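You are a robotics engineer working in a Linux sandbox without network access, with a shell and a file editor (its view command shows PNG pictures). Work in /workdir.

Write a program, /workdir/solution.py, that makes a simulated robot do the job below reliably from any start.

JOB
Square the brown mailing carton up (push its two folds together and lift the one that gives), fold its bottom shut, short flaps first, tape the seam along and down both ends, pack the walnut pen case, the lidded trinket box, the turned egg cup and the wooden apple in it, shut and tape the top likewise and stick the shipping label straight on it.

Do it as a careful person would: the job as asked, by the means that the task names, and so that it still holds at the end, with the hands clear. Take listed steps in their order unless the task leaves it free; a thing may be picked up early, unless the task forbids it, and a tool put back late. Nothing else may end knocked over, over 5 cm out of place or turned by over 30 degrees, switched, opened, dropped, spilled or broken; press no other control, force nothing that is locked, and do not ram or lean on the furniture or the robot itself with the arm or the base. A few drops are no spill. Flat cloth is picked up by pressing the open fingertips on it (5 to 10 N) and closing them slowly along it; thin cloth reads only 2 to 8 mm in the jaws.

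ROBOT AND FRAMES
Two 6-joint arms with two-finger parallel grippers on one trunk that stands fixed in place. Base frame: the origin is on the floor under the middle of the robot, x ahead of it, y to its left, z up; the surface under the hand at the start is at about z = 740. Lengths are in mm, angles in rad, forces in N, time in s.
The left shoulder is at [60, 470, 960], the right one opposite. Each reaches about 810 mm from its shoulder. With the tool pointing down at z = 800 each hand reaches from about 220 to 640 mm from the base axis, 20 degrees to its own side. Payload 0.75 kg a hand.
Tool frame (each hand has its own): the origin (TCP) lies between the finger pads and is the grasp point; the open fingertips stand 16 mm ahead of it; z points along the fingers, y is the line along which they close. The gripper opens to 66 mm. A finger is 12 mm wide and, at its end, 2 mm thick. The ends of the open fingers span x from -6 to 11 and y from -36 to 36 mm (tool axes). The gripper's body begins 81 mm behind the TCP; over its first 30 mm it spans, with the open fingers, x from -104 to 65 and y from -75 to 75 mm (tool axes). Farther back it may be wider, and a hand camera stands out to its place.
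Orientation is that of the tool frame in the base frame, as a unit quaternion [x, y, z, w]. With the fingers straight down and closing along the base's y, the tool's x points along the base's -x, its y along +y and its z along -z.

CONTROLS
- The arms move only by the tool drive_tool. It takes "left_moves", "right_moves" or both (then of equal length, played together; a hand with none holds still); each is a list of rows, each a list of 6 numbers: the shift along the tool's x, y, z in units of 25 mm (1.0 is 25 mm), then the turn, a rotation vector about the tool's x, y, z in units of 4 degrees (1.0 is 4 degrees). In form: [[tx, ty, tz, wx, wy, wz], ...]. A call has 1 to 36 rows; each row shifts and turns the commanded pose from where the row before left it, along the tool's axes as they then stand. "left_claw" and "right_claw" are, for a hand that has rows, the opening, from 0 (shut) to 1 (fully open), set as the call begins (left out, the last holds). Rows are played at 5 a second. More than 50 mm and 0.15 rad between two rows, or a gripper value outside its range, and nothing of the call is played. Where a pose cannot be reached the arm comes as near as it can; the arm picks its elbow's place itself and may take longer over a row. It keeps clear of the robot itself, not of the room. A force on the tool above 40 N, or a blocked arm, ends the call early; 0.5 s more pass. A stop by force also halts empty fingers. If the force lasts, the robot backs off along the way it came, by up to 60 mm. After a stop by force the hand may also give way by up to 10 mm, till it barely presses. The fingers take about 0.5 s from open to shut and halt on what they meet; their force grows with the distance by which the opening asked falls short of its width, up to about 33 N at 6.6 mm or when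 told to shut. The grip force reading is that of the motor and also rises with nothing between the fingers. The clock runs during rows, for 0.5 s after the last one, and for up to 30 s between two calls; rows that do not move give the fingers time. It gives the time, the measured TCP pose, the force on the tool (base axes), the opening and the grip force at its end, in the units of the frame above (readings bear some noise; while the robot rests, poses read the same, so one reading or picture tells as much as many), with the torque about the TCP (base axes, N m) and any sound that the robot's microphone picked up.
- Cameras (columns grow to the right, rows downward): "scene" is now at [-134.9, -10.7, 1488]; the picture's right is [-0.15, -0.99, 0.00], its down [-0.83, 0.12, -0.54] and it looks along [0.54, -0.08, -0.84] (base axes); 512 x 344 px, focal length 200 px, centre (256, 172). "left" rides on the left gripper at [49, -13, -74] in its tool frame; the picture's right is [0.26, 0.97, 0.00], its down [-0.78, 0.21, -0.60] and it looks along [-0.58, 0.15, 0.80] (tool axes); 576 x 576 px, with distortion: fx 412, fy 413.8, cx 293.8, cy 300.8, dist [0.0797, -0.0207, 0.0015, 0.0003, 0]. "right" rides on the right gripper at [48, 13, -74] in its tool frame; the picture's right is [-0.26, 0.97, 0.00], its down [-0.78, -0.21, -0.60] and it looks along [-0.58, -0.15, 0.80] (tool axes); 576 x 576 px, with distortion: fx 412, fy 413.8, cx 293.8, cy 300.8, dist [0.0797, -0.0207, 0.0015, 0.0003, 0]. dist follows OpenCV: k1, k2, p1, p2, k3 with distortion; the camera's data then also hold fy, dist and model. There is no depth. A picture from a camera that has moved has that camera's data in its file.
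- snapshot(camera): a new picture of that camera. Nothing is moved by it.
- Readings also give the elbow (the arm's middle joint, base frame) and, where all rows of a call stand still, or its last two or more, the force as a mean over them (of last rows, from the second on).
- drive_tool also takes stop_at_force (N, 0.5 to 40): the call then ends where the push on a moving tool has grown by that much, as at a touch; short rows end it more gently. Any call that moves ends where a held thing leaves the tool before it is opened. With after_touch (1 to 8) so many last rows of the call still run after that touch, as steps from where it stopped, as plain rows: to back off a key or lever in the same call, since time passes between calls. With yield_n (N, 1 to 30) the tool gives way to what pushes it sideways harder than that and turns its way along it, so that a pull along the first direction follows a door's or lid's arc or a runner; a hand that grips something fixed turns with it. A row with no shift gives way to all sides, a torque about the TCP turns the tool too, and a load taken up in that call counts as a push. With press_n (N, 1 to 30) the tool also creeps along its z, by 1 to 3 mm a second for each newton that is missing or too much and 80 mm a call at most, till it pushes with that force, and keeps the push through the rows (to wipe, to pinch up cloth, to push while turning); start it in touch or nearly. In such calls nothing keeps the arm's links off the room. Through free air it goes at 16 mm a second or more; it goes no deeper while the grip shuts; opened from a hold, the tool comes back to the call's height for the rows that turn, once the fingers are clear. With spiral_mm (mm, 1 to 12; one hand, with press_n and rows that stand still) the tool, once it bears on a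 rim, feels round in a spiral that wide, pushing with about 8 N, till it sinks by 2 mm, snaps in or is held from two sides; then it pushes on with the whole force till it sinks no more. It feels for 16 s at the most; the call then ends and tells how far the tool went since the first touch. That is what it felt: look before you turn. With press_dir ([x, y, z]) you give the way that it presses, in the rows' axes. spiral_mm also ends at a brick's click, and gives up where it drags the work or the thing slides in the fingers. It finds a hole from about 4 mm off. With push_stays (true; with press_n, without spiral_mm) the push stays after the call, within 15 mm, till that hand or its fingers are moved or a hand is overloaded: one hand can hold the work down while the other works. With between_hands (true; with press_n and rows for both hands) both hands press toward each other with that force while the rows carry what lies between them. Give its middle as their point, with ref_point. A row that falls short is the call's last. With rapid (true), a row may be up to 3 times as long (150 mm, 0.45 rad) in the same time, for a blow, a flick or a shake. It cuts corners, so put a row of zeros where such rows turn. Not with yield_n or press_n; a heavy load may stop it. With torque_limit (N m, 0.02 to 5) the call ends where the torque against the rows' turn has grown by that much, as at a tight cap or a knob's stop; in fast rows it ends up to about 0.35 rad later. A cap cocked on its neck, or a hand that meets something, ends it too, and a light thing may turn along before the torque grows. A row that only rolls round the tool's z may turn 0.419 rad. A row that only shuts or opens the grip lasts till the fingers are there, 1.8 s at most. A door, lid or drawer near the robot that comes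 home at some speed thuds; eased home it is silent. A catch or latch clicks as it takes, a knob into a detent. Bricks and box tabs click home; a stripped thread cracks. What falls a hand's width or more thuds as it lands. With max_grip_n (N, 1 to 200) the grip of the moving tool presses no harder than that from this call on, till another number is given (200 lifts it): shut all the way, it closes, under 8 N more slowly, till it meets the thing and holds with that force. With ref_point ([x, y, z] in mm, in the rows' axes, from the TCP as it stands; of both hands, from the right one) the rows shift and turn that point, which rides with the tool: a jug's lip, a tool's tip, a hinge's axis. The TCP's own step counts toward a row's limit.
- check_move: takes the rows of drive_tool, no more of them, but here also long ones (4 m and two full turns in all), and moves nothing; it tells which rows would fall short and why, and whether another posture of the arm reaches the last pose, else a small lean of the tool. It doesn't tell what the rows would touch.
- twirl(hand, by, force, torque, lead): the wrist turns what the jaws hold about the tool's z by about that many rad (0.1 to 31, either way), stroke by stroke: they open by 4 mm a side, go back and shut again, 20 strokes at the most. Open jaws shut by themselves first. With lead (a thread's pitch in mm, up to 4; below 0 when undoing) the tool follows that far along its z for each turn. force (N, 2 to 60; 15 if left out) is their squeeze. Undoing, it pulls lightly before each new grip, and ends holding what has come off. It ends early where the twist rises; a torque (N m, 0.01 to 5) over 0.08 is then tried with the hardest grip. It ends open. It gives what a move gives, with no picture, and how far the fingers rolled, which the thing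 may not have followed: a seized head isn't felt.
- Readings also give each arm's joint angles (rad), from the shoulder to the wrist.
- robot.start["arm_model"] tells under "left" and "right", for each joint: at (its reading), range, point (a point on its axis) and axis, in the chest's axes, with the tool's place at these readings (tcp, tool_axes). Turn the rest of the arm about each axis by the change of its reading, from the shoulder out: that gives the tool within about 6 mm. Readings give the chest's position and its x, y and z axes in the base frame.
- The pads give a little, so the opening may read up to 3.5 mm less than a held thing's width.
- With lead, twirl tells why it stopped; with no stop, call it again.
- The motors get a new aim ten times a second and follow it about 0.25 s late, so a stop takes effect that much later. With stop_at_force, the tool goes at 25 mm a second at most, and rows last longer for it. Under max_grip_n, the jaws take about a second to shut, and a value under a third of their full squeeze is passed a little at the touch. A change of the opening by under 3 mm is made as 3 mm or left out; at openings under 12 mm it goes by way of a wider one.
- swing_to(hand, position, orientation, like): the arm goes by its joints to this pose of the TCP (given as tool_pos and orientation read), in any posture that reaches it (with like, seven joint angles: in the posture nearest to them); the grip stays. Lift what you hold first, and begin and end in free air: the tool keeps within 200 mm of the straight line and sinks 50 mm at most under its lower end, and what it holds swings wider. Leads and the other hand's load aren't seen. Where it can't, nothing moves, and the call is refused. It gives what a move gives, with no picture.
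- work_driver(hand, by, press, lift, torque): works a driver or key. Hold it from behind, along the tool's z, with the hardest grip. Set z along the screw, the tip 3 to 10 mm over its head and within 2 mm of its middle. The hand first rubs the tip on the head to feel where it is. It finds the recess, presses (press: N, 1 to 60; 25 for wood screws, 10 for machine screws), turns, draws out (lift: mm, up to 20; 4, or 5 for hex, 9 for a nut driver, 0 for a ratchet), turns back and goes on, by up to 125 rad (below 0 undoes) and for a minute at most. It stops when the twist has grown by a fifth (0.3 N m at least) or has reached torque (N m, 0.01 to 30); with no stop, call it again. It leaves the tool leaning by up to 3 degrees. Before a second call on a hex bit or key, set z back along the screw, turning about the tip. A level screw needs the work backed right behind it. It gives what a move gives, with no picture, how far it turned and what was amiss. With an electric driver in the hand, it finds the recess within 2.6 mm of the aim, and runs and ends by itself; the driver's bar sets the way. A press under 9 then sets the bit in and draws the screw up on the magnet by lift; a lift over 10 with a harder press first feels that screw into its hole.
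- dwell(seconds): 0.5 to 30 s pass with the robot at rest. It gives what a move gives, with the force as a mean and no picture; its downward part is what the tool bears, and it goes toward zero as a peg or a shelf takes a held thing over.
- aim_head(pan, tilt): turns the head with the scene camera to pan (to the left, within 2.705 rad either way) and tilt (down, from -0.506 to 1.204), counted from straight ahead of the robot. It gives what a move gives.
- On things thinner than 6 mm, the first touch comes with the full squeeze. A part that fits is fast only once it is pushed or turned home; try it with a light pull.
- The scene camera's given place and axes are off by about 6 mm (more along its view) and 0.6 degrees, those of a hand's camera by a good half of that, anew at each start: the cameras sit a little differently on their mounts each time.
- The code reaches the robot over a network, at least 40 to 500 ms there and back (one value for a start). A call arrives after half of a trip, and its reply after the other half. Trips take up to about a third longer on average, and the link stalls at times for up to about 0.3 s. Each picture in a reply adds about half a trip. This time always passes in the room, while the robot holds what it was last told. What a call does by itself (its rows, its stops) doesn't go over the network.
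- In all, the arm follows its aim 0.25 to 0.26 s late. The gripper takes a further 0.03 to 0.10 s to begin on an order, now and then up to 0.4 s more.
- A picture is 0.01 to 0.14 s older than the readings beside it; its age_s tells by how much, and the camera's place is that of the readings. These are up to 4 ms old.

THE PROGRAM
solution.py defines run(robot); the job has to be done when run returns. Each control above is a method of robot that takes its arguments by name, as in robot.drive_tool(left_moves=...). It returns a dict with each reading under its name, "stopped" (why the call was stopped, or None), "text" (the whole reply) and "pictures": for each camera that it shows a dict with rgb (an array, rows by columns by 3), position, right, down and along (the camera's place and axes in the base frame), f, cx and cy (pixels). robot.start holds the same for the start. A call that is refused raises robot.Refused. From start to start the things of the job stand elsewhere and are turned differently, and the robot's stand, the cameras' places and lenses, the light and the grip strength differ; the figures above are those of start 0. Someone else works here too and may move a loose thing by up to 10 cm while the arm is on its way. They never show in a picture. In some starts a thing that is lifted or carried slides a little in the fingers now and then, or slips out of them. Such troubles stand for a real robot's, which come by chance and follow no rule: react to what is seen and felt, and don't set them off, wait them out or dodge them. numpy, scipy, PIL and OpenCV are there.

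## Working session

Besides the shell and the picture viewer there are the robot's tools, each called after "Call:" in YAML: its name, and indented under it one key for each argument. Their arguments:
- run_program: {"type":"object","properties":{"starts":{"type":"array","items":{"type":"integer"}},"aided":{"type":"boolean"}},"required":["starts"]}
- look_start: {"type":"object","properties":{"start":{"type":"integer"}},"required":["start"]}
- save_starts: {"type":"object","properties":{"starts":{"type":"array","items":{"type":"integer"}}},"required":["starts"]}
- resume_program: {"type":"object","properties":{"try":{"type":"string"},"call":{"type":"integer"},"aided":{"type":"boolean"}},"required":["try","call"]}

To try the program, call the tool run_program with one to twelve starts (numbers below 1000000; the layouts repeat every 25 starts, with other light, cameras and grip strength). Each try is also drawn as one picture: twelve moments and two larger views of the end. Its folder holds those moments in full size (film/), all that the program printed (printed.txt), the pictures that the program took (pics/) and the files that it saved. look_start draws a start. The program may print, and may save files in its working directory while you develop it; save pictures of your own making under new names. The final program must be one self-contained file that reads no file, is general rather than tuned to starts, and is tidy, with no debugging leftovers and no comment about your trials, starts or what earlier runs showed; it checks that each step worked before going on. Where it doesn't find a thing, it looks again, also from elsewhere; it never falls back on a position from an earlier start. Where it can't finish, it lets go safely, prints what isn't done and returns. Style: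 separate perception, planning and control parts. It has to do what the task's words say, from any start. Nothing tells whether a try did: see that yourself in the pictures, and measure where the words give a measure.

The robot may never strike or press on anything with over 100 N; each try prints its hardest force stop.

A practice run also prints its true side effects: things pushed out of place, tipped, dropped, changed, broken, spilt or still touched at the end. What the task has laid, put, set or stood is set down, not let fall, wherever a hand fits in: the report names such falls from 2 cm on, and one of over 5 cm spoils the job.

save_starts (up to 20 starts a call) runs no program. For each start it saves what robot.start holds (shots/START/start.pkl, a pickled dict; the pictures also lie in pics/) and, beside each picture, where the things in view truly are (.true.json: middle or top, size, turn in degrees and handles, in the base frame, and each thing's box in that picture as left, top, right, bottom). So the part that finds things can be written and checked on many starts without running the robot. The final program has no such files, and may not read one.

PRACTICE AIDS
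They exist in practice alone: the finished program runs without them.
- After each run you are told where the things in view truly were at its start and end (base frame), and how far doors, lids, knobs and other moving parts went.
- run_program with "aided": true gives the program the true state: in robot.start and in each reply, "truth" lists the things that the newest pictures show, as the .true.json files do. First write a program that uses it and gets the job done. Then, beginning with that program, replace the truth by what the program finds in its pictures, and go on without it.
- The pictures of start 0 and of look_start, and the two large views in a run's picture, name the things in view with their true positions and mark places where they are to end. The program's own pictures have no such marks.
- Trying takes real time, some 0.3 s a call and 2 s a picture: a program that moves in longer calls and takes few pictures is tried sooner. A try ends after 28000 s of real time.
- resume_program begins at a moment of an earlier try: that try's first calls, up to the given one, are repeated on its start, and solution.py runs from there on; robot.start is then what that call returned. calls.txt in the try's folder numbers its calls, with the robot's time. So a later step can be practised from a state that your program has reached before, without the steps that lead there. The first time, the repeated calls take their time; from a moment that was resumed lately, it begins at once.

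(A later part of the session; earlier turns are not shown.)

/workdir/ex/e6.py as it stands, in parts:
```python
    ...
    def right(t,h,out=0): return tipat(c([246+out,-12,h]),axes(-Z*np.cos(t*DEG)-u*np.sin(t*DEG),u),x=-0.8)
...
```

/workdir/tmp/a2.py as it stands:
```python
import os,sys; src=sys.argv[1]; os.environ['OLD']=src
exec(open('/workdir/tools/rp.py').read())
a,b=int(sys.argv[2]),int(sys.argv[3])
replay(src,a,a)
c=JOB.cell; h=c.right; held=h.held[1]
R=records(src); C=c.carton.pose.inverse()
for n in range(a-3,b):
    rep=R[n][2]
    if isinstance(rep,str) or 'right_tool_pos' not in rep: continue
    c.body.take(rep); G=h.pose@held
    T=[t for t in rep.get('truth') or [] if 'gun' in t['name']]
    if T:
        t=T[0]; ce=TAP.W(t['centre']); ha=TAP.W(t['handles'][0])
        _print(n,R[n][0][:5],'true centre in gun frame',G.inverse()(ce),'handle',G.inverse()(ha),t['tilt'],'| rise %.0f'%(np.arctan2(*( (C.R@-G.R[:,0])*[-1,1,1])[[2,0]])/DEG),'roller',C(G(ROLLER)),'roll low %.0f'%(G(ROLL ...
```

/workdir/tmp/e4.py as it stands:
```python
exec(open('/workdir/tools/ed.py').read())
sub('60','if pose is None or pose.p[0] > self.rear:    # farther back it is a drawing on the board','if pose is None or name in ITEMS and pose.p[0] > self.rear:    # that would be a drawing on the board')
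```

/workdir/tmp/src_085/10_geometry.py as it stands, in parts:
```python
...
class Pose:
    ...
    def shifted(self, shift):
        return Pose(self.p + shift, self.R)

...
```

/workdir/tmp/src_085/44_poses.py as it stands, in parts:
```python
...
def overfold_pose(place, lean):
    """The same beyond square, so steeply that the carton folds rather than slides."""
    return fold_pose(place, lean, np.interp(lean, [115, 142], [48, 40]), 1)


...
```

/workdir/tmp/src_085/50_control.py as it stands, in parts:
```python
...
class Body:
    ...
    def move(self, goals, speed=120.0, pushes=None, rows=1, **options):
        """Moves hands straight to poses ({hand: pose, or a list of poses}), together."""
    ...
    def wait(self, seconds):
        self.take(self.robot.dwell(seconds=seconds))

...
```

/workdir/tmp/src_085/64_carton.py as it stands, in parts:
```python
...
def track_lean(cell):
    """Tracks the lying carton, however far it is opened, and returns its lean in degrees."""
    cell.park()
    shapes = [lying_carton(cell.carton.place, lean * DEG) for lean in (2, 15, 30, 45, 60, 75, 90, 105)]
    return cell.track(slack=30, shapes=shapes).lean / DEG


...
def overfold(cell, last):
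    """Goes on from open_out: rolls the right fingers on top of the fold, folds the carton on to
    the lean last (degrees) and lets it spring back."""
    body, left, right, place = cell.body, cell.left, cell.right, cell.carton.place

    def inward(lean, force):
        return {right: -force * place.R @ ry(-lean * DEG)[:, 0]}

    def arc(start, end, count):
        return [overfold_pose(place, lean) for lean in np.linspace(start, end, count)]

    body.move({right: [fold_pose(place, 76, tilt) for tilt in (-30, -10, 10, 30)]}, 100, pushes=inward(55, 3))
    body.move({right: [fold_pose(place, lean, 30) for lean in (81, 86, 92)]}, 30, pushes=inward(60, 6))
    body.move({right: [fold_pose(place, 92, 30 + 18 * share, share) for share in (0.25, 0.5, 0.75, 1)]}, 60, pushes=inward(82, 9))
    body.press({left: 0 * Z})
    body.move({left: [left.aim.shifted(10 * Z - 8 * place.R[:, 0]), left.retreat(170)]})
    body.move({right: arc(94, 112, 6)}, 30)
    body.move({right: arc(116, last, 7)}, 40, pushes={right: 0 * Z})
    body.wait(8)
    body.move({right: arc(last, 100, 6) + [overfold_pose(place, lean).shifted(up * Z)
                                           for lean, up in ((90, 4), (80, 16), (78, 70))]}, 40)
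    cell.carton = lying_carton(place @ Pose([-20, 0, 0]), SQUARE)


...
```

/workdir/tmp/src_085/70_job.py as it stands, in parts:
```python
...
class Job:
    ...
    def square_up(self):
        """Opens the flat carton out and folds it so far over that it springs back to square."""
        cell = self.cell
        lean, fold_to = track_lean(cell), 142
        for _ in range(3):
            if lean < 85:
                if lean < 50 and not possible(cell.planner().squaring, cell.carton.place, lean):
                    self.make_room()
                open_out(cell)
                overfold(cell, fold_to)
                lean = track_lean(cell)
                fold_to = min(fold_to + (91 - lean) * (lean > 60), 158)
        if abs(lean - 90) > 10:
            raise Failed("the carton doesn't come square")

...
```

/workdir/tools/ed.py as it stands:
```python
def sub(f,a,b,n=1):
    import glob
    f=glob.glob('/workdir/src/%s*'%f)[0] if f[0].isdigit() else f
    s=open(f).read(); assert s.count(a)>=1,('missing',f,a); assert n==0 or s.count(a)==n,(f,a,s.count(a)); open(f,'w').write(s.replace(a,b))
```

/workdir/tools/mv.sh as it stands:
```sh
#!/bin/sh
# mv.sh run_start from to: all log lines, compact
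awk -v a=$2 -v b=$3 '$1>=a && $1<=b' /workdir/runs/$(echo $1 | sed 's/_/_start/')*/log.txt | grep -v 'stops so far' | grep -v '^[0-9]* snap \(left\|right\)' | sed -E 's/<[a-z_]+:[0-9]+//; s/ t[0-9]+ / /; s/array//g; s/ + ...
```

```bash
cd /workdir && grep -n "def folding_short" -A32 src/46_planner.py; grep -n "def raising" -A26 src/46_planner.py; grep -n "def at_work" -A22 src/44_poses.py; cat tmp/fs.py | head -30; python3 tmp/fs.py 085
```

```text
122:    def folding_short(self, carton):
123-        """The strokes that fold both short flaps: the left with shut fingers, the right with one
124-        of its open ones, so that it ends as a wedge between the flaps. They are offset so as to
125-        push the tube square."""
126-        angles, parts = (-25, -10, 10, 30, 50, 70, 92), carton.blocks(without=[1, 3])
127-        shut, spread, offset = [], [], np.clip(1.2 * (90 - carton.lean / DEG), -6, 6)
128-        for sign, most in itertools.product(SIGNS, (80, 70, 60)):
129-            stages = zip(angles, (51, 51, 51, 51, 48, 45, 42), np.minimum((80, 80, 75, 58, 46, 42, 42), most))
130-            shut.append((0.5 * (80 - most), flap_stroke(carton, 3, offset + 22, stages, sign * X), None))
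131-            stages = zip(angles, (51, 51, 51, 51, 56, 61, 63), np.minimum((80, 80, 72, 55, 36, 16, 0), most))
132-            spread.append((0.5 * (80 - most), flap_stroke(carton, 1, offset - 22, stages, sign * X, sign * 34), None))
133-        parts = [part for part in parts if part.size[0] > SHORT + 10]
134-        return (self.way("fold the near short flap", [self.left], shut, 0, parts),
135-                self.way("fold the far short flap", [self.right], spread, FULL_GAP, parts))
136-
137-    def pinching_long(self, carton):
138-        """The left hand's pinch on the end of its long flap, which folds that over the short ones."""
139-        options = []
140-        for side, sign in itertools.product((90, 80, 70, 60, 40, 30), SIGNS):
141-            spot = ry(side * DEG) @ [0, 0, -26] + [LONG / 2 - 2.5, 0, FLAP - 14 * (side / 90) ** 2]
142-            poses = [flap_pinch(carton, 2, angle, spot[::2], side, sign)
143-                     for angle in [*np.linspace(carton.flaps[0, 2] / DEG, 62, 9), 40]]
144-            options.append((0.15 * abs(90 - side), [poses[0].backed(45)] + poses + [poses[-1].backed(45)], None))
145-        return self.way("pinch the long flap", [self.left], options, 36)
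146-
147-    def pushing_long(self, carton, along, gap):
148-        """The right hand's stroke that folds the other long flap, at that place along it. Its detail is the flap's angles."""
149-        angles, options = np.linspace(min(carton.flaps[0, 0] / DEG, 30) - 16, 92, 9), []
150-        for most, sign in itertools.product((36, 28, 20), SIGNS):
151-            stages = zip(angles, np.linspace(56, 52, 9), np.clip(85 - angles, 6, most))
152-            options.append((0.8 * (36 - most), flap_stroke(carton, 0, along, stages, sign * Y), angles))
153-        return self.way("fold the long flap", [self.right], options, gap)
154-
110:    def raising(self, carton):
111-        """The pinches that bend the long flaps so far that they then stand upright, and draw the carton to its place."""
112-        ways = []
113-        for arm, k in ((self.left, 2), (self.right, 0)):
114-            options, now = [], carton.flaps[0, k] / DEG
115-            for sign, side in itertools.product(SIGNS, (30, 15, 45)):
116-                stages = [(carton, angle) for angle in np.linspace(now, UPRIGHT + (UPRIGHT - now) / 3, 9)]
117-                poses = [flap_pinch(each, k, angle, (50, FLAP - 24), side, sign) for each, angle in stages + [(at_work(carton), UPRIGHT)]]
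118-                options.append((0.3 * abs(side - 30), [poses[0].backed(50)] + poses, None))
119-            ways.append(self.way("raise the flaps", [arm], options, 26, carton.blocks(without=[k])))
120-        return ways
121-
122-    def folding_short(self, carton):
123-        """The strokes that fold both short flaps: the left with shut fingers, the right with one
124-        of its open ones, so that it ends as a wedge between the flaps. They are offset so as to
125-        push the tube square."""
126-        angles, parts = (-25, -10, 10, 30, 50, 70, 92), carton.blocks(without=[1, 3])
127-        shut, spread, offset = [], [], np.clip(1.2 * (90 - carton.lean / DEG), -6, 6)
128-        for sign, most in itertools.product(SIGNS, (80, 70, 60)):
129-            stages = zip(angles, (51, 51, 51, 51, 48, 45, 42), np.minimum((80, 80, 75, 58, 46, 42, 42), most))
130-            shut.append((0.5 * (80 - most), flap_stroke(carton, 3, offset + 22, stages, sign * X), None))
131-            stages = zip(angles, (51, 51, 51, 51, 56, 61, 63), np.minimum((80, 80, 72, 55, 36, 16, 0), most))
132-            spread.append((0.5 * (80 - most), flap_stroke(carton, 1, offset - 22, stages, sign * X, sign * 34), None))
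133-        parts = [part for part in parts if part.size[0] > SHORT + 10]
134-        return (self.way("fold the near short flap", [self.left], shut, 0, parts),
135-                self.way("fold the far short flap", [self.right], spread, FULL_GAP, parts))
136-
26:def at_work(carton):
27-    """The carton as it should stand for the work on its upper end."""
28-    return carton.placed(PACKING if carton.flaps[1, 0] > 1 else WORK).resting()
29-
30-
31-def tipped(carton):
32-    """The standing carton once it is laid on its side, with its lower end as the one that is worked on."""
33-    return carton.placed(TIPPED).over().resting()
34-
35-
36-def has_strayed(carton, distance, angle):
37-    return np.any(np.array(at_work(carton).pose.apart(carton.pose)) > [distance, angle * DEG])
38-
39-
40-def slot(carton, name):
41-    """An item's place in the carton, as a list of goals (cost, pose)."""
42-    return [(0, carton.pose @ Pose(np.add(SLOTS[name], FLOOR * Z)))]
43-
44-
45-def tip_at(point, R, x=3.8, y=0.0, z=FINGERTIP):
46-    """The tool pose with orientation R whose spot (x, y, z) lies at point."""
47-    return Pose(point - R @ [x, y, z], R)
48-
import glob,re,os,sys,numpy as np
V=lambda s:np.array([float(x) for x in s.split()])
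for pat in sys.argv[1:]:
  out=[]
  for d in sorted(glob.glob('/workdir/runs/%s_start*'%pat)):
    L=open(d+'/log.txt').read().split('\n'); last=None; snap=''
    for i,l in enumerate(L):
        if 'snap scene' in l: snap=l
        m=re.search(r'TRACK (\w+):\d+\S* \[(.*?)\] yaw (\S+) lean (\S+) \[(.*?)\] err \[(.*?)\]',l)
        if not m: continue
        p=V(m[2]); y=np.radians(float(m[3])); e=V(m[6])
        if 'pinch the long' in L[i+1] and last is not None:
            R=np.array([[np.cos(y),np.sin(y)],[-np.sin(y),np.cos(y)]])
            w='b' if p[2]>830 else 't'
            g=lambda k:(re.search(k+r'=(-?\d+)',snap) or [0,'?'])[1]
            s=R@((p-e)-last)[:2]
            out.append('%s%s dx%3.0f dy%3.0f err%2.0f L%s R%s'%(os.path.basename(d)[9:],w,s[0],s[1],(R@e[:2])[0],g('l'+w+'f'),g('r'+w+'f')))
        last=p
  for w in 'bt': print(' | '.join(o for o in out if w+' ' in o[:5]))
125b dx-28 dy-13 err 0 L95 R102 | 127b dx-14 dy -7 err 0 L100 R97 | 131b dx-28 dy -9 err12 L100 R99 | 135b dx-35 dy -4 err14 L92 R101 | 138b dx-23 dy -5 err 0 L94 R101 | 142b dx-15 dy -6 err-1 L98 R97 | 145b dx-20 dy -8 err-2 L96 R103 | 146b dx-22 dy -9 err-0 L98 R102 | 147b dx-34 dy -8 err 9 L95 R103 | 147b dx-40 dy -5 err-5 L99 R95 | 148b dx-23 dy -8 err 0 L96 R103
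125t dx -4 dy -1 err-1 L102 R96 | 127t dx -2 dy -2 err-1 L104 R88 | 131t dx -8 dy -1 err-0 L96 R97 | 135t dx-15 dy -2 err-1 L99 R98 | 138t dx -9 dy -2 err-0 L97 R99 | 142t dx -3 dy -1 err-1 L100 R96 | 145t dx -8 dy -1 err-2 L98 R100 | 146t dx -7 dy -0 err-0 L100 R97 | 147t dx-13 dy -3 err-5 L100 R96 | 148t dx -9 dy  1 err-1 L99 R99
```

```bash
cd /workdir && python3 - <<'E'
exec(open('tools/ed.py').read())
sub('64','''    body.move({right: arc(116, last, 7)}, 40, pushes={right: 0 * Z})
    body.wait(8)
    body.move({right: arc(last, 100, 6) + [overfold_pose(place, lean).shifted(up * Z)
                                           for lean, up in ((90, 4), (80, 16), (78, 70))]}, 40)
''','''    body.move({right: arc(116, 133, 6)}, 40, pushes={right: 0 * Z})
    for reached in np.arange(136, last + 2, 2):
        body.move({right: overfold_pose(place, reached)}, 40)
        if np.linalg.norm(right.force) > 22:    # the creases go no farther
            break
    body.wait(25)
    body.move({right: arc(reached, 100, 6) + [overfold_pose(place, lean).shifted(up * Z)
                                              for lean, up in ((90, 4), (80, 16), (78, 70))]}, 40)
''')
sub('64','''folds the carton on to
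    the lean last (degrees) and lets it spring back."""''','''folds the carton on to
    the lean last (degrees) at most, lets the creases set and the carton spring back."""''')
sub('70','''lean, fold_to = track_lean(cell), 142''','''lean, fold_to = track_lean(cell), 144''')
E
cat src/66_taping.py
```

```text
# ======================================================================================
# The job: tape and label
# ======================================================================================


class TapeRun:
    """One strip of tape, laid by the right hand with the gun while the left presses on the flaps.
    A stage of it is the roller's x and z in the carton's frame, and the rise of the gun's handle.
    The gun is heard to rip for every few centimetres that stick, and to snap where the tape parts."""

    OUT, TOP = END + ROLLER_RADIUS, LID + ROLLER_RADIUS

    def __init__(self, cell):
        self.cell, self.body, self.hand = cell, cell.body, cell.right
        cell.begin(cell.planner().taping(cell.carton))
        self.carton = cell.track()
        cell.has_slid(self.hand, 3)
        grip = self.hand.held[1].inverse()
        if np.linalg.norm(grip(FINGERTIP * Z) - GUN_GRIP(FINGERTIP * Z)) > 10 or grip.apart(GUN_GRIP)[1] > 20 * DEG:
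            raise Failed("the tape gun has slid in the fingers")
        self.way = cell.planner().taping(self.carton, grip)
        self.far_rise, self.near_rise, self.grip = self.way.detail
        self.ahead, self.across = -self.carton.pose.R[:, 0], self.carton.pose.R[:, 1]
        self.hand.point = self.hand.held[1](ROLLER)
        self.offset = np.zeros(3)    # what the roller's place reads more than it is felt to be
        self.snug = self.hand.gap

    @property
    def twist(self):
        """How far the gun has turned about the tool's z, its handle prying the fingers open."""
        hand, tool = self.hand, self.hand.pose
        torque = np.cross(tool.R @ hand.held[1](GUN_CENTRE), -hand.load * Z) - np.cross(tool.R @ hand.point, hand.push)
        return np.sign(torque @ tool.R[:, 2]) * 5 * DEG * np.clip(hand.gap - self.snug, 0, 4)

    @property
    def give(self):
        """How far the roller has yielded by that."""
        return self.hand.pose.R @ np.cross(self.twist * Z, self.hand.point) @ self.carton.pose.R

    @property
    def roller(self):
        return self.carton.pose.inverse()(self.hand.pose(self.hand.point)) + self.give - self.offset

    def feel(self, at, axis=0, most=16):
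        """Notes that the face on which the roller is pressed puts it at that place on the axis."""
        offset = self.offset[axis] + self.roller[axis] - at
        if abs(offset) > most + 6 and self.cell.has_slid(self.hand, 22):
            raise Failed("the tape gun has slid in the fingers")
        self.offset[axis] = np.clip(offset, -most, most)

    def roll(self, stages, press=None):
        """Goes through stages, pressing the roller on with press. Returns what was heard."""
        mark = len(self.body.sounds)
        way = np.zeros(3) if press is None else unit(press) @ self.carton.pose.R
        for x, z, rise in stages:
            self.snug = min(self.snug, self.hand.gap)
            x, _, z = np.array([x, 0, z]) + self.offset - self.give * (1 - np.abs(way))
            pose = roller_pose(self.carton, x, z, rise - max(self.twist / DEG, 0)) @ self.grip
            self.hand.lean_in(12, 12, press)
            self.body.move({self.hand: pose}, 60, rows=2)
        return self.body.sounds[mark:]

    def ease(self, stage):
        """Goes to a stage with no push but what it takes to stay over the seam."""
        push = self.hand.push @ self.across * self.across
        pose = roller_pose(self.carton, stage[0] + self.offset[0], *stage[1:]) @ self.grip
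        self.body.move({self.hand: pose}, 50, rows=2, pushes={self.hand: push})

    def up_far_wall(self):
        out, rise, left = self.OUT, self.far_rise, self.cell.left
        self.body.press({left: left.push * [1, 1, 0] - 16 * Z}, 2)
        for force in (6, 8, 10):
            self.roll([(out + 10, 8, rise - 15), (out + 6, 6, rise), (out + 4, 4, rise)])
            self.roll([(out, 4, rise)], 0.6 * force * self.ahead)
            self.feel(out)
            self.roll([(out, 4, rise)], force * self.ahead)
            self.feel(out)
            if "rip" in self.roll([(out, z, rise) for z in (8, 19, 30)], force * self.ahead):
                return
            self.ease((out + 12, 25, rise))
        raise Failed("the tape doesn't catch")

    def over_far_edge(self):
        """Lifts the roller over the ends of the long flaps, on which it would hook."""
        out, top, rise = self.OUT, self.TOP, min(self.far_rise - 5, 142)
        self.roll([(out, 38, rise), (out, 45, rise)], 5.5 * self.ahead)
        self.roll([(out, 46, 128)], 1.5 * self.ahead)
        self.feel(out)
        for x in (92, 82):
            self.ease((out + 3, top + 14, 112))
            self.roll([(out - 8, top + 14, 104), (x, top + 13, 96), (x, top + 9, 92)])
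            self.roll([(x, top, 90)], -4 * Z)
            self.roll([(x - 4, top, 90)], -8 * Z)
            if self.roller[0] < 100 and self.roller[2] > top - 12:
                return
        raise Failed("the roller doesn't get over the edge")

    def along_seam(self):
        body, left, force = self.body, self.cell.left, 9.5
        body.move({left: left.aim.shifted(30 * Z)}, 40, pushes={left: 0 * Z})
        aside = self.cell.planner().holding_aside(self.carton)
        self.cell.begin(aside)
        body.move({left: aside[1]}, 40)
        body.press({left: -18 * Z}, 4)
        for x, rise in ((85, 78), (82, 68), (68, 68)):
            self.feel(self.TOP, 2, 11)
            self.roll([(x, self.TOP, rise)], -force * Z)
        for x, rise in zip(range(38, -91, -32), (68, 68, 68, 64, 58)):
            self.offset[0] /= 2    # it was felt with the gun turned far from this
            self.feel(self.TOP, 2, 11)
            force += 1.5 * ("rip" not in self.roll([(x, self.TOP, rise)], -force * Z))
            if force > 13 or self.roller[0] > x + 20:
                raise Failed("the roller doesn't run along the seam")

    def at_near_wall(self, z, off=0):
        return -self.OUT - off, z, near_wall_rise(self.near_rise, z)

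    def over_near_edge(self):
        """Rolls on till the roller is felt to drop, and brings it to the wall below the edge."""
        level = max(self.roller[2], self.TOP - 3)
        for x in range(-100, -150, -7):
            self.roll([(x, self.TOP - 1, 44)], -5.5 * Z)
            if x < -105 and self.roller[2] < level - 7:
                break
        self.offset = X * min(x + self.offset[0] + self.OUT - 6, 0)
        self.ease(self.at_near_wall(45, 4))
        self.roll([self.at_near_wall(43, 3)])
        self.roll([self.at_near_wall(41)], -2.5 * self.ahead)

    def down_near_wall(self):
        """Rolls down, never back, as the pull of the tape keeps the gun from twisting."""
        z, force, heard = 41, 4.8, ""
        while z > 3:
            self.feel(-self.OUT)
            z = max(min(z - 6.5, self.roller[2] - 3), 3)
            heard += self.roll([self.at_near_wall(z)], -force * self.ahead)
            force = min(force + 1.4 * ("rip" not in heard and z < 30), 8)

    def cut(self):
        """Tilts the blade into the tape, and draws the gun away."""
        for (z, force), angle in itertools.product(((4, 3.5), (16, 5), (28, 6)), (41, 49, 56, 62, 68)):
            if self.roll([(-self.OUT, z, angle)], -force * self.ahead).endswith("snap"):
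                break
        self.body.move({self.hand: self.way[-1]}, 30, pushes={self.hand: 0 * Z})
        if not self.body.sounds.endswith("snap"):
            raise Failed("the blade doesn't cut the tape")

    def lay(self):
        """Lays the strip. False if it has parted on the way."""
        body, left = self.body, self.cell.left
        self.up_far_wall()
        body.sounds = ""
        self.over_far_edge()
        self.along_seam()
        self.over_near_edge()
        whole = "snap" not in body.sounds
        self.down_near_wall()
        self.cut()
        self.hand.point = np.zeros(3)
        body.move({self.hand: self.way[-1].shifted(60 * Z)}, 50)
        body.press({left: 0 * Z}, 2)
        body.move({left: left.retreat(90)})
        return whole


def check_tape(cell):
    """Looks at the seam from both ends. Glare may hide the tape on top from one of them. The roller
    can be pressed harder on the far end, so a near end that is still bare is to become the far one."""
    cell.park()
    carton, seam, ends = cell.track(), [], []
    for end, hand in ((-1, cell.left), (1, cell.right)):
        outward, across = end * carton.pose.R[:, 0], carton.pose.R[:, 1]
        directions = [outward + up * Z + side * across for up in (1.0, 1.5) for side in (0, -0.4, 0.4)]
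        view = cell.look_at([hand], carton.pose([end * (END - 15), 0, LID]), 280, directions) or cell.eyes.view()
        cell.park(hand)
        seam.append(taped_share(view, carton, [[x, 0, LID] for x in range(-95, 100, 10)]))
        ends.append(taped_share(view, carton, [[end * END, 0, z] for z in range(16, 44, 5)]))
    if ends[0] < 0.7 <= ends[1]:
        cell.carton = carton.reversed()
    if min(max(seam), *ends) < 0.7:
        raise Failed("the tape isn't on all of the seam")


def take_label(cell):
    """Peels the label off its feeder, and holds it over the carton."""
    body = cell.body
    cell.park()
    cell.track()
    cell.seek(["label"])
    hand, (way,) = cell.approach("label", lambda: [cell.planner(["label"]).peeling(cell.things["label"], cell.carton)])
    body.settle(hand)
    body.arrive(hand, way[1], 40)
    body.claw(0, hand)
    body.move({hand: way[2]}, 20)
    body.move({hand: way[3]}, 40)
    hand.held, pose = ("peeled label", way.detail.inverse()), cell.things["label"]
    cell.begin(cell.planner().stickings(hand.arm, way.detail, cell.carton)[0][1])
    left_behind = find_on_table(cell.eyes.view(), THINGS["label"].looks, 2 * np.pi, pose)
    if left_behind and left_behind.apart(pose)[0] < 12:
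        hand.held = None
        raise Failed("the fingers missed the label")


def stick_label(cell):
    """Lays the label along the seam, and lets go of it once the other hand presses on its far end."""
    body, hand = cell.body, cell.left if cell.left.held else cell.right
    if not hand.held:
        return
    plans = cell.planner().stickings(hand.arm, hand.held[1].inverse(), cell.track())
    if not plans:
        raise Failed("there is no room or reach to lay the label")
    _, lay, press = plans[0]
    cell.begin(lay)
    body.settle(hand)
    body.move({hand: lay[1:-1]}, 20)
    cell.label, hand.held = lay.detail, None
    body.settle(hand)
    presser = cell.begin(press)
    dab(body, presser, press[1])
    body.claw(lay.gap, hand)
    body.move({hand: hand.aim.shifted(lay.detail.R @ [-25, 0, 2])}, 15)
    body.move({hand: hand.retreat(70)})
    body.move({presser: press[0]}, 30, pushes={presser: 0 * Z})


def dab(body, hand, pose):
    """Presses the fingertips down at pose."""
    body.move({hand: pose.shifted(24 * Z)}, 60)
    body.move({hand: pose.shifted(2 * Z)}, 30)
    body.bear_down(hand, 6)


def smooth_label(cell):
    """Looks where the label lies, presses all of it down, and checks that it is straight."""
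    body = cell.body
    for look in (True, False):
        cell.park()
        view = cell.look_at(cell.free_hands(), cell.label.p, 260, [Z, Z - 0.4 * X, Z - X]) or cell.eyes.view()
        seen = find_on_table(view, {"white": [LABEL.corners + (cell.label.p[2] - TABLE) * Z]}, np.pi,
                             on_table(*cell.label.p[:2], cell.label.yaw))
        if not seen:
            raise Failed("the label isn't on the carton")
        cell.label = Pose([*seen.p[:2], cell.label.p[2]], seen.R)
        if look:
            way = cell.planner().smoothing(cell.label)
            hand = cell.alone(way)
            for pose in way[1:]:
                dab(body, hand, pose)
                body.move({hand: pose.shifted(24 * Z)}, 30, pushes={hand: 0 * Z})
            body.move({hand: hand.retreat(80)})
    cell.park()
    if abs(wrap(cell.label.yaw - cell.carton.pose.yaw, np.pi)) > 8 * DEG:
        raise Failed("the label is askew")
```

```bash
cd /workdir && W=170 tools/mv.sh 085_131 940 1012 | grep -v "settle" | cut -c1-165; python3 tmp/a2.py 85_131 940 1012 2>&1 | tail -30
```

```text
944 snap scene btf=90 bw=91 ftf=90 ltf=90 lw=89
944 TRACK __init__:2854 [375 -79 792] yaw -45 lean 90 [90 90 90 90] err [-0 0 0] spread 0 yaw 0 0s
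945 snap scene btf=90 bw=91 ftf=90 ltf=90 lw=89
946 HELD None 8s
946 WAY tape the seam room 16 cost 36 right
947 up_far_wall:2909| l [324 -26 861] lag [3 1 0] F [-2 2 15] push [-0 -0 -16] gap 33
948 roll:2898| r [483 -178 804] lag [-15 6 -4] F [3 0 6] push [-0 0 -2] gap 27
949 roll:2898| r [486 -185 813] lag [-21 16 -15] F [7 -5 12] push [-4 0 -3] gap 27
950 roll:2898| r [486 -185 813] lag [-23 18 -16] F [12 -12 16] push [-8 3 -8] gap 27
951 roll:2898| r [485 -186 812] lag [-24 21 -16] F [14 -5 10] push [-5 -0 -12] gap 27
952 snap scene btf=90 bw=91 ftf=90 ltf=90 lw=89 rtf=90 rw=89
953 HELD None 8s
954 roll:2898| r [489 -186 808] lag [-17 10 -12] F [8 -5 16] push [-7 1 -12] gap 27
955 snap scene btf=90 bw=91 ftf=90 ltf=90 lw=89 rtf=90 rw=89
956 HELD None 8s
957 roll:2898| r [488 -187 807] lag [-15 11 -11] F [14 -1 6] push [-8 0 -12] gap 27
958 roll:2898| r [486 -187 806] lag [-14 11 0] F [13 0 3] push [-9 -0 -12] gap 27
959 roll:2898| r [483 -189 805] lag [-11 13 12] F [13 0 2] push [-9 -1 -11] gap 27
960 ease:2905| r [483 -192 809] lag [-2 7 7] F [2 2 -1] push [-5 -5 -0] gap 26
961 roll:2898| r [479 -186 809] lag [-0 3 -9] F [4 -4 -1] push [-5 -3 1] gap 26
962 roll:2898| r [485 -188 808] lag [-9 9 -9] F [2 -4 6] push [-4 -1 -1] gap 25
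963 roll:2898| r [485 -188 808] lag [-10 10 -11] F [5 -8 7] push [-5 1 -4] gap 25
964 roll:2898| r [483 -189 807] lag [-11 13 -11] F [9 -7 3] push [-5 1 -7] gap 25
965 snap scene btf=90 bw=91 ftf=90 ltf=90 lw=89 rtf=90 rw=89
966 HELD None 8s
967 roll:2898| r [483 -188 807] lag [-11 13 -11] F [7 -11 8] push [-5 5 -10] gap 25
968 snap scene btf=90 bw=91 ftf=90 ltf=90 lw=89 rtf=90 rw=89
969 HELD None 8s
970 roll:2898| r [483 -187 808] lag [-11 11 -7] F [7 -9 5] push [-4 6 -12] gap 25
971 roll:2898| r [483 -186 809] lag [-11 10 1] F [9 -7 4] push [-4 7 -12] gap 25
972 roll:2898| r [482 -185 811] lag [-10 9 11] F [11 -5 1] push [-4 6 -11] gap 25
973 ease:2905| r [484 -186 810] lag [-3 2 6] F [-1 0 -1] push [1 1 0] gap 25
974 roll:2898| r [480 -181 812] lag [-2 -0 -8] F [3 -2 -3] push [-0 0 1] gap 25
975 roll:2898| r [485 -185 808] lag [-10 6 -7] F [-1 -4 4] push [-0 0 -1] gap 25
976 roll:2898| r [485 -185 808] lag [-11 7 -9] F [5 -5 5] push [-3 1 -3] gap 25
977 roll:2898| r [485 -185 808] lag [-13 9 -13] F [10 -8 10] push [-5 2 -5] gap 25
978 snap scene btf=90 bw=91 ftf=90 ltf=90 lw=89 rtf=90 rw=89
979 HELD None 8s
980 roll:2898| r [484 -186 807] lag [-12 10 -11] F [8 -8 12] push [-8 5 -8] gap 25
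981 snap scene btf=90 bw=91 ftf=90 ltf=90 lw=89 rtf=90 rw=89
982 HELD None 8s
983 roll:2898| r [484 -185 808] lag [-11 9 -8] F [11 -7 5] push [-8 5 -11] gap 25
984 roll:2898| r [483 -185 809] lag [-10 9 1] F [12 -5 4] push [-8 5 -12] gap 25
985 roll:2898| r [481 -185 811] lag [-9 9 11] F [12 -4 2] push [-9 4 -11] gap 25
986 ease:2905| r [483 -187 811] lag [-3 2 5] F [-1 1 -1] push [-2 -2 -0] gap 25
986 PRINT Trouble with the step 'tape the top': the tape doesn't catch.
986 at attempt:3201 > <lambda>:3117 > tape:3175 > lay:2989 > up_far_wall:2919
986 PRINT failed at call 986
987 release:2429| r [606 -310 886] lag [-2 2 -0] F [0 -1 0] gap 25
988 snap scene btf=90 bw=91 ftf=90 ltf=90 lw=89 rtf=90 rw=89
989 HELD None 8s
990 lay_gun:2409| r [398 -569 877] lag [2 -2 3] F [0 0 -3] gap 22
993 snap scene btf=90 bw=91 ftf=90 ltf=90 lw=89 rtf=90 rw=89
994 HELD None 8s
995 lay_gun:2413| r [405 -557 797] lag [-1 -1 -2] F [3 -2 -4] gap 22
996 lay_gun:2415| r [401 -553 773] lag [-0 -0 -1] F [3 -2 -4] gap 22
997 lay_gun:2417| r [400 -553 772] lag [-0 -0 -1] F [3 -2 -4] gap 22
998 claw:2077| r [400 -553 772] lag [0 -0 -1] F [1 0 0] gap 49
999 lay_gun:2419| r [406 -572 876] lag [-2 -2 -0] F [0 -1 -2] gap 49
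1000 park:2173| r [586 -645 1081] lag [-1 -1 0] F [1 0 -1] gap 49
1002 park:2173| r [310 -470 1184] lag [2 -0 -0] F [0 0 -1] gap 49
1004 release:2429| l [322 -27 862] lag [6 2 -0] F [-3 5 5] gap 33
1005 claw:2077| l [322 -27 863] lag [6 3 -1] F [-4 4 5] gap 33
1006 release:2438| l [317 -13 946] lag [0 0 -1] F [-1 0 -2] gap 33
1007 park:2173| l [331 324 1190] lag [1 1 -2] F [4 0 2] gap 33
1008 claw:2077| l [330 324 1190] lag [1 1 -2] F [3 -1 0] gap 65
1010 snap scene 
1010 SIGHT tape gun None False [440 -526] 10 0s
1011 snap scene 
1011 SIGHT tape gun None False [440 -526] 10 0s
960 drive true centre in gun frame [ 80.8 -16.8  45.8] handle [-12.7 -18.   64.9] 41 | rise 146 roller [154.7  -4.5  17.3] roll low 24 None F [ 1.5  2.2 -1. ]
961 drive true centre in gun frame [ 80.7 -16.4  47.5] handle [-12.2 -17.6  64.8] 52 | rise 135 roller [148.3  -3.5  17.6] roll low 47 None F [ 4.  -3.7 -0.9]
962 drive true centre in gun frame [ 79.8 -16.7  50.8] handle [-13.9 -17.7  67.6] 37 | rise 149 roller [153.4  -1.1  16.4] roll low 17 None F [ 2.3 -3.9  6. ]
963 drive true centre in gun frame [ 80.  -16.5  51.1] handle [-13.8 -18.   67.7] 37 | rise 149 roller [153.4  -1.1  15.9] roll low 17 None F [ 4.7 -7.5  7.1]
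964 drive true centre in gun frame [ 79.5 -16.9  50.9] handle [-13.8 -17.6  66.9] 36 | rise 149 roller [152.8  -2.5  15.6] roll low 16 None F [ 8.8 -6.8  2.7]
967 drive true centre in gun frame [ 79.8 -16.8  50.3] handle [-14.1 -17.8  67.7] 36 | rise 149 roller [152.3  -2.4  15.3] roll low 16 None F [  6.9 -10.6   7.7]
970 drive true centre in gun frame [ 79.6 -17.1  51.1] handle [-14.2 -17.9  68. ] 37 | rise 148 roller [151.6  -1.1  15.9] roll low 19 None F [ 7.1 -9.3  5.3]
971 drive true centre in gun frame [ 79.5 -16.6  50.5] handle [-13.9 -17.7  67.4] 40 | rise 145 roller [150.4  -0.3  17.6] roll low 26 None F [ 8.7 -6.6  3.7]
972 drive true centre in gun frame [ 79.4 -16.9  49.8] handle [-13.8 -17.4  67.2] 42 | rise 143 roller [149.3  -0.7  19. ] roll low 33 None F [10.7 -4.7  0.9]
973 drive true centre in gun frame [ 79.6 -16.   50.7] handle [-14.1 -17.5  67. ] 39 | rise 146 roller [151.2  -0.   18.5] roll low 26 None F [-0.8  0.  -1.3]
974 drive true centre in gun frame [ 80.  -16.7  50.5] handle [-14.4 -18.   67.5] 50 | rise 134 roller [145.4   0.8  19.9] roll low 51 None F [ 2.9 -1.5 -2.9]
975 drive true centre in gun frame [ 79.2 -17.   50.8] handle [-13.9 -17.2  66.6] 38 | rise 148 roller [151.7   1.8  15.9] roll low 19 None F [-0.8 -4.1  3.5]
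976 drive true centre in gun frame [ 79.8 -16.5  50.7] handle [-14.5 -17.7  67.1] 37 | rise 148 roller [151.9   1.6  16.2] roll low 18 None F [ 5.  -5.1  5.2]
977 drive true centre in gun frame [ 79.8 -16.1  50.6] handle [-14.2 -17.1  67.6] 37 | rise 149 roller [151.2   1.4  16. ] roll low 17 None F [10.  -8.1 10.2]
980 drive true centre in gun frame [ 79.9 -17.3  50.1] handle [-13.6 -17.7  67. ] 36 | rise 149 roller [151.2   0.4  15.3] roll low 16 None F [ 8.5 -8.4 11.6]
983 drive true centre in gun frame [ 79.5 -16.8  49.6] handle [-14.2 -17.8  67.8] 38 | rise 147 roller [150.4   0.4  16.2] roll low 21 None F [11.4 -6.9  5. ]
984 drive true centre in gun frame [ 79.3 -17.   49.3] handle [-14.  -17.5  66.8] 40 | rise 145 roller [149.6  -0.1  17.7] roll low 27 None F [12.  -5.3  4.3]
985 drive true centre in gun frame [ 79.  -16.   49.8] handle [-14.2 -17.1  66.8] 43 | rise 142 roller [148.3  -1.1  19. ] roll low 34 None F [12.3 -3.7  1.5]
986 drive true centre in gun frame [ 79.1 -16.3  49.6] handle [-13.8 -17.2  66.9] 39 | rise 146 roller [151.5  -1.   19.1] roll low 27 None F [-1.1  0.7 -1.4]
987 drive true centre in gun frame [ 78.9 -16.5  50.6] handle [-14.6 -17.2  66.8] 39 | rise 146 roller [152.9  -1.1  19. ] roll low 26 None F [ 0.3 -0.7  0.5]
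990 drive true centre in gun frame [ 83.6 -16.3  61.8] handle [-10.5 -15.5  71.7] 140 | rise 19 roller [ 514.7 -244.5    8.4] roll low 84 None F [-0.1 -0.1 -2.7]
991 drive true centre in gun frame [ 84.2 -15.3  61.5] handle [-10.3 -14.7  72.1] 140 | rise 18 roller [ 517.1 -242.8   12.5] roll low 87 None F [-0.1  0.5 -7.2]
992 drive true centre in gun frame [ 84.5 -16.1  62.1] handle [ -9.8 -15.2  72.6] 140 | rise 17 roller [ 518.5 -241.7   16.4] roll low 90 None F [ 0.6 -0.4 -6.1]
995 drive true centre in gun frame [ 83.8 -14.9  74.9] handle [-10.8 -16.4  74.1] 103 | rise 6 roller [ 492.8 -182.8  -15.1] roll low 8 None F [ 3.4 -2.1 -4. ]
996 drive true centre in gun frame [ 83.3 -14.6  77.7] handle [-11.8 -16.5  74.3] 93 | rise -0 roller [ 484.4 -179.   -23.4] roll low -17 None F [ 3.  -1.8 -4.2]
997 drive true centre in gun frame [ 83.6 -15.1  77.8] handle [-11.6 -16.7  74.4] 92 | rise -1 roller [ 484.  -178.9  -23.1] roll low -17 None F [ 3.  -1.6 -3.5]
998 drive true centre in gun frame [ 84.  -13.1  41.2] handle [ -6.6 -20.   14.4] 90 | rise -1 roller [ 483.9 -179.1  -23.2] roll low -17 None F [ 1.4 -0.3 -0.2]
999 drive true centre in gun frame [ 81.6 -13.  -65. ] handle [ -9.  -20.8 -91.5] 90 | rise -1 roller [ 500.8 -187.6   79.5] roll low 88 None F [-0.1 -0.8 -1.5]
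1000 drive true centre in gun frame [-364.5    9.2   -8.5] handle [-411.   -40.8   57.1] 90 | rise -63 roller [ 649.5 -274.6  446.8] roll low 365 None F [ 1.   0.1 -1.1]
1001 swing true centre in gun frame [-433.   -48.5   68.1] handle [-443.4 -127.2  119.7] 90 | rise -70 roller [ 645.4 -417.3  481.9] roll low 413 None F [ 0.7 -1.1  0.4]
```

```bash
cd /workdir && W=170 tools/mv.sh 085_131 918 946 | grep -v "settle" | cut -c1-165; python3 tmp/a2.py 85_131 925 950 2>&1 | cut -c1-150| tail -30; sed -n '/^def gun_room/,$p' src/62_handling.py
```

```text
918 trace:2046| l [327 -22 872] lag [4 1 1] F [0 2 5] push [-2 0 -6] gap 33
919 trace:2046| l [325 -24 864] lag [4 1 1] F [-2 4 4] push [-1 0 -5] gap 33
920 trace:2046| l [324 -25 861] lag [3 1 0] F [-3 5 6] push [-0 -0 -4] gap 33
921 trace:2046| l [324 -25 861] lag [3 1 0] F [-3 5 5] push [0 -0 -4] gap 33
922 hold_shut:2824| l [324 -25 861] lag [3 1 0] F [-3 5 10] push [-0 -0 -12] gap 33
923 hold_shut:2835| r [444 -179 929] lag [1 0 -0] F [0 0 -2] gap 44
924 park:2173| r [310 -469 1182] lag [2 -0 0] F [2 -2 1] gap 44
925 claw:2077| r [310 -469 1182] lag [2 -1 0] F [0 -1 1] gap 66
926 snap scene btf=90 bw=91 fbf=90 ftf=90 ltf=90 lw=89 rbf=90 rtf=90 rw=89
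927 TRACK hold_shut:2838 [378 -78 792] yaw -45 lean 90 [90 90 90 90] err [2 1 0] spread 1 yaw 0 0s
928 begin:2154| r [553 -715 1145] lag [1 -2 4] F [-1 1 0] gap 50
930 begin:2154| r [402 -573 877] lag [2 -1 -0] F [0 0 1] gap 50
931 SIGHT tape gun right True [436 -528] 10 err [-2 1] 0 age 0 0s
932 begin:2154| r [398 -575 877] lag [1 -0 -0] F [3 -2 -1] gap 50
933 close_in:2287| r [394 -561 813] lag [2 0 -0] F [0 -1 1] gap 50
935 SIGHT tape gun right False [436 -528] 10 0s
935 GONE False
936 arrive:2071| r [395 -554 768] lag [0 -0 0] F [0 0 2] gap 50
937 claw:2077| r [395 -554 767] lag [0 0 1] F [-1 0 10] gap 23
938 take_gun:2402| r [398 -574 882] lag [-1 1 -1] F [1 -1 -7] gap 21
938 WAY tape the seam room 17 cost 36 right
939 begin:2154| r [541 -245 968] lag [-1 2 -5] F [3 0 0] gap 27
944 snap scene btf=90 bw=91 ftf=90 ltf=90 lw=89
944 TRACK __init__:2854 [375 -79 792] yaw -45 lean 90 [90 90 90 90] err [-0 0 0] spread 0 yaw 0 0s
945 snap scene btf=90 bw=91 ftf=90 ltf=90 lw=89
946 HELD None 8s
946 WAY tape the seam room 16 cost 36 right
ended at call 925
Traceback (most recent call last):
  File "/workdir/tmp/a2.py", line 5, in <module>
    c=JOB.cell; h=c.right; held=h.held[1]
                                ~~~~~~^^^
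TypeError: 'NoneType' object is not subscriptable
def gun_room(cell):
    """The room that it takes to lift the gun where it lies."""
    way = cell.planner(["tape gun", *ITEMS]).taking_gun(cell.things["tape gun"])
    return swept_room([way], [part for pose in way[1:] for part in GUN.blocks_at(pose @ GUN_GRIP.inverse())])


def spots_for(cell, name, keep_free=None, count=400, now=None):
    """Free places for a thing that stands on the table, or else is at the pose now."""
    rooms = [Room(blocks_of(cell.things, [name]) + cell.carton_blocks() + cell.fixtures), keep_free,
             name in ITEMS and gun_room(cell)]
    return free_spots(name, now or cell.things[name], cell.table, list(filter(None, rooms)), count)


def good_spots(cell, name, keep_free):
    """The free places from which an item can be packed later on."""
    planner = cell.planner(ITEMS)
    return [(cost, spot) for cost, spot in spots_for(cell, name, keep_free, 30) if planner.packs_from(name, spot)]


def put_aside(cell, name, keep_free):
    """Moves a thing out of the room that is to be kept free. False if that can't be done now."""
    if name in ITEMS:
        return any(move_item(cell, name, lambda: spots(cell, name, keep_free), ALL_GRIPS) for spots in (good_spots, spots_for))
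    for _, spot in spots_for(cell, name, keep_free):
        if possible(cell.planner([name]).taking_gun, spot):
            take_gun(cell)
            lay_gun(cell, spot)
            cell.gun_place = spot
            return True
    return False


def clear(cell, keep_free, names):
    """Puts the named things aside, and with them the items that hem them in. Returns those for which there is no way."""
    names = sorted(names, key=lambda name: -np.ptp(THINGS[name].skin[:, 0]))    # the big ones first
    hemming = [name for name in ITEMS if name in cell.things and name not in names
               and any(cell.things[name].apart(cell.things[other])[0] < 120 for other in names)]
    while names:
        moved = next((name for name in names + hemming if put_aside(cell, name, keep_free)), None)
        if moved is None:
            break
        (names if moved in names else hemming).remove(moved)
    return names


def fetch(cell, name, goals, tilts, rise=20):
    """As move_item, but if need be the item is first brought to a handier place, and other things
    are cleared out of its way."""
    thing, shoulder = THINGS[name], cell.right.arm.shoulder

    def handier():
        now = cell.things[name].p
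        return [(cost, spot) for cost, spot in spots_for(cell, name) if np.linalg.norm(spot.p - now) > 30
                and np.linalg.norm(spot.p - shoulder) < max(np.linalg.norm(now - shoulder) - 25, 560)]

    for _ in range(6):
        cell.park()
        cell.track()
        cell.seek([each for each in ITEMS if each in cell.things])
        pose = move_item(cell, name, goals, tilts, rise)
        if pose:
            return pose
        if move_item(cell, name, handier, ALL_GRIPS):
            continue
        for loose in (ITEMS, [*ITEMS, "tape gun"]):
            ways, passed = item_ways(cell, name, handier(), ALL_GRIPS, without=loose), [cell.things[name]]
            if not ways and thing.symmetry:
                ways = cell.planner(loose).raking(thing, cell.things[name], cell.carton_blocks())
                passed = ways and ways[0].detail
            if ways:
                break
        else:
            return None
        keep_free = swept_room(ways[:1], [part for each in passed for part in thing.blocks_at(each)])
        others = [each for each in loose if each in cell.things and each != name
                  and intrudes(keep_free, each, cell.things[each])]
        if len(clear(cell, keep_free, others)) == len(others) and not (thing.symmetry and rake(cell, name)):
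            return None
    return None


def pack(cell, name):
    """Puts an item in its place in the carton. If the hand's camera doesn't show it there, it is
    looked for on the table. One that has slipped into the carton may stay as it lies."""
    pose = fetch(cell, name, lambda: slot(cell.carton, name), UPRIGHT_GRIPS, 100)
    hand = cell.left if cell.right in cell.parked() else cell.right
    if pose and is_gone(cell.eyes.view(hand), placed_looks(THINGS[name].looks, pose)):
        cell.park()
        cell.sight(name, cell.eyes.view(), anywhere=True)
    inside = cell.carton.pose.inverse() @ cell.things[name]
    if np.any(np.abs(inside.p[:2]) > [LONG / 2, SHORT / 2]):
        raise Failed(f"the {name} doesn't get into the carton")
    cell.packed[name] = inside
    del cell.things[name]
```

```bash
cd /workdir && python3 tools/snaps.py 1.0 3 85_131:945 85_131:946 85_131:1010 2>&1 | tail -2; cat tools/snaps.py | head -20; grep -h "HELD" runs/08[3-5]_start*/log.txt | awk '{print $3}' | sort | uniq -c | sort -rn | head -5
```

```text
"""snaps.py scale cols run:call ... -> tmp/m.png"""
import sys
A=sys.argv[1:]
exec(open('/workdir/tools/rp.py').read())
ims=[];C={}
for a in A[2:]:
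    r,n=a.split(':'); R=C.setdefault(r,None) or records(r); C[r]=R
    name,a,rep=R[int(n)]
    im=unpacked(rep)['pictures'][a['camera']]['rgb'][...,::-1]
    if a['camera']=='scene': im=cv2.resize(im[40:232,160:352],(576,576))
    im=np.ascontiguousarray((255*(im/255.)**.8).astype(np.uint8)); cv2.putText(im,r+':'+n,(4,24),0,.8,(255,255,255),2); ims.append(im)
out(ims,int(A[1]),float(A[0]))
     41 (array([
     30 None
      6 (array([-1.
      5 (array([-2.1,
      5 (array([-1.8,
```

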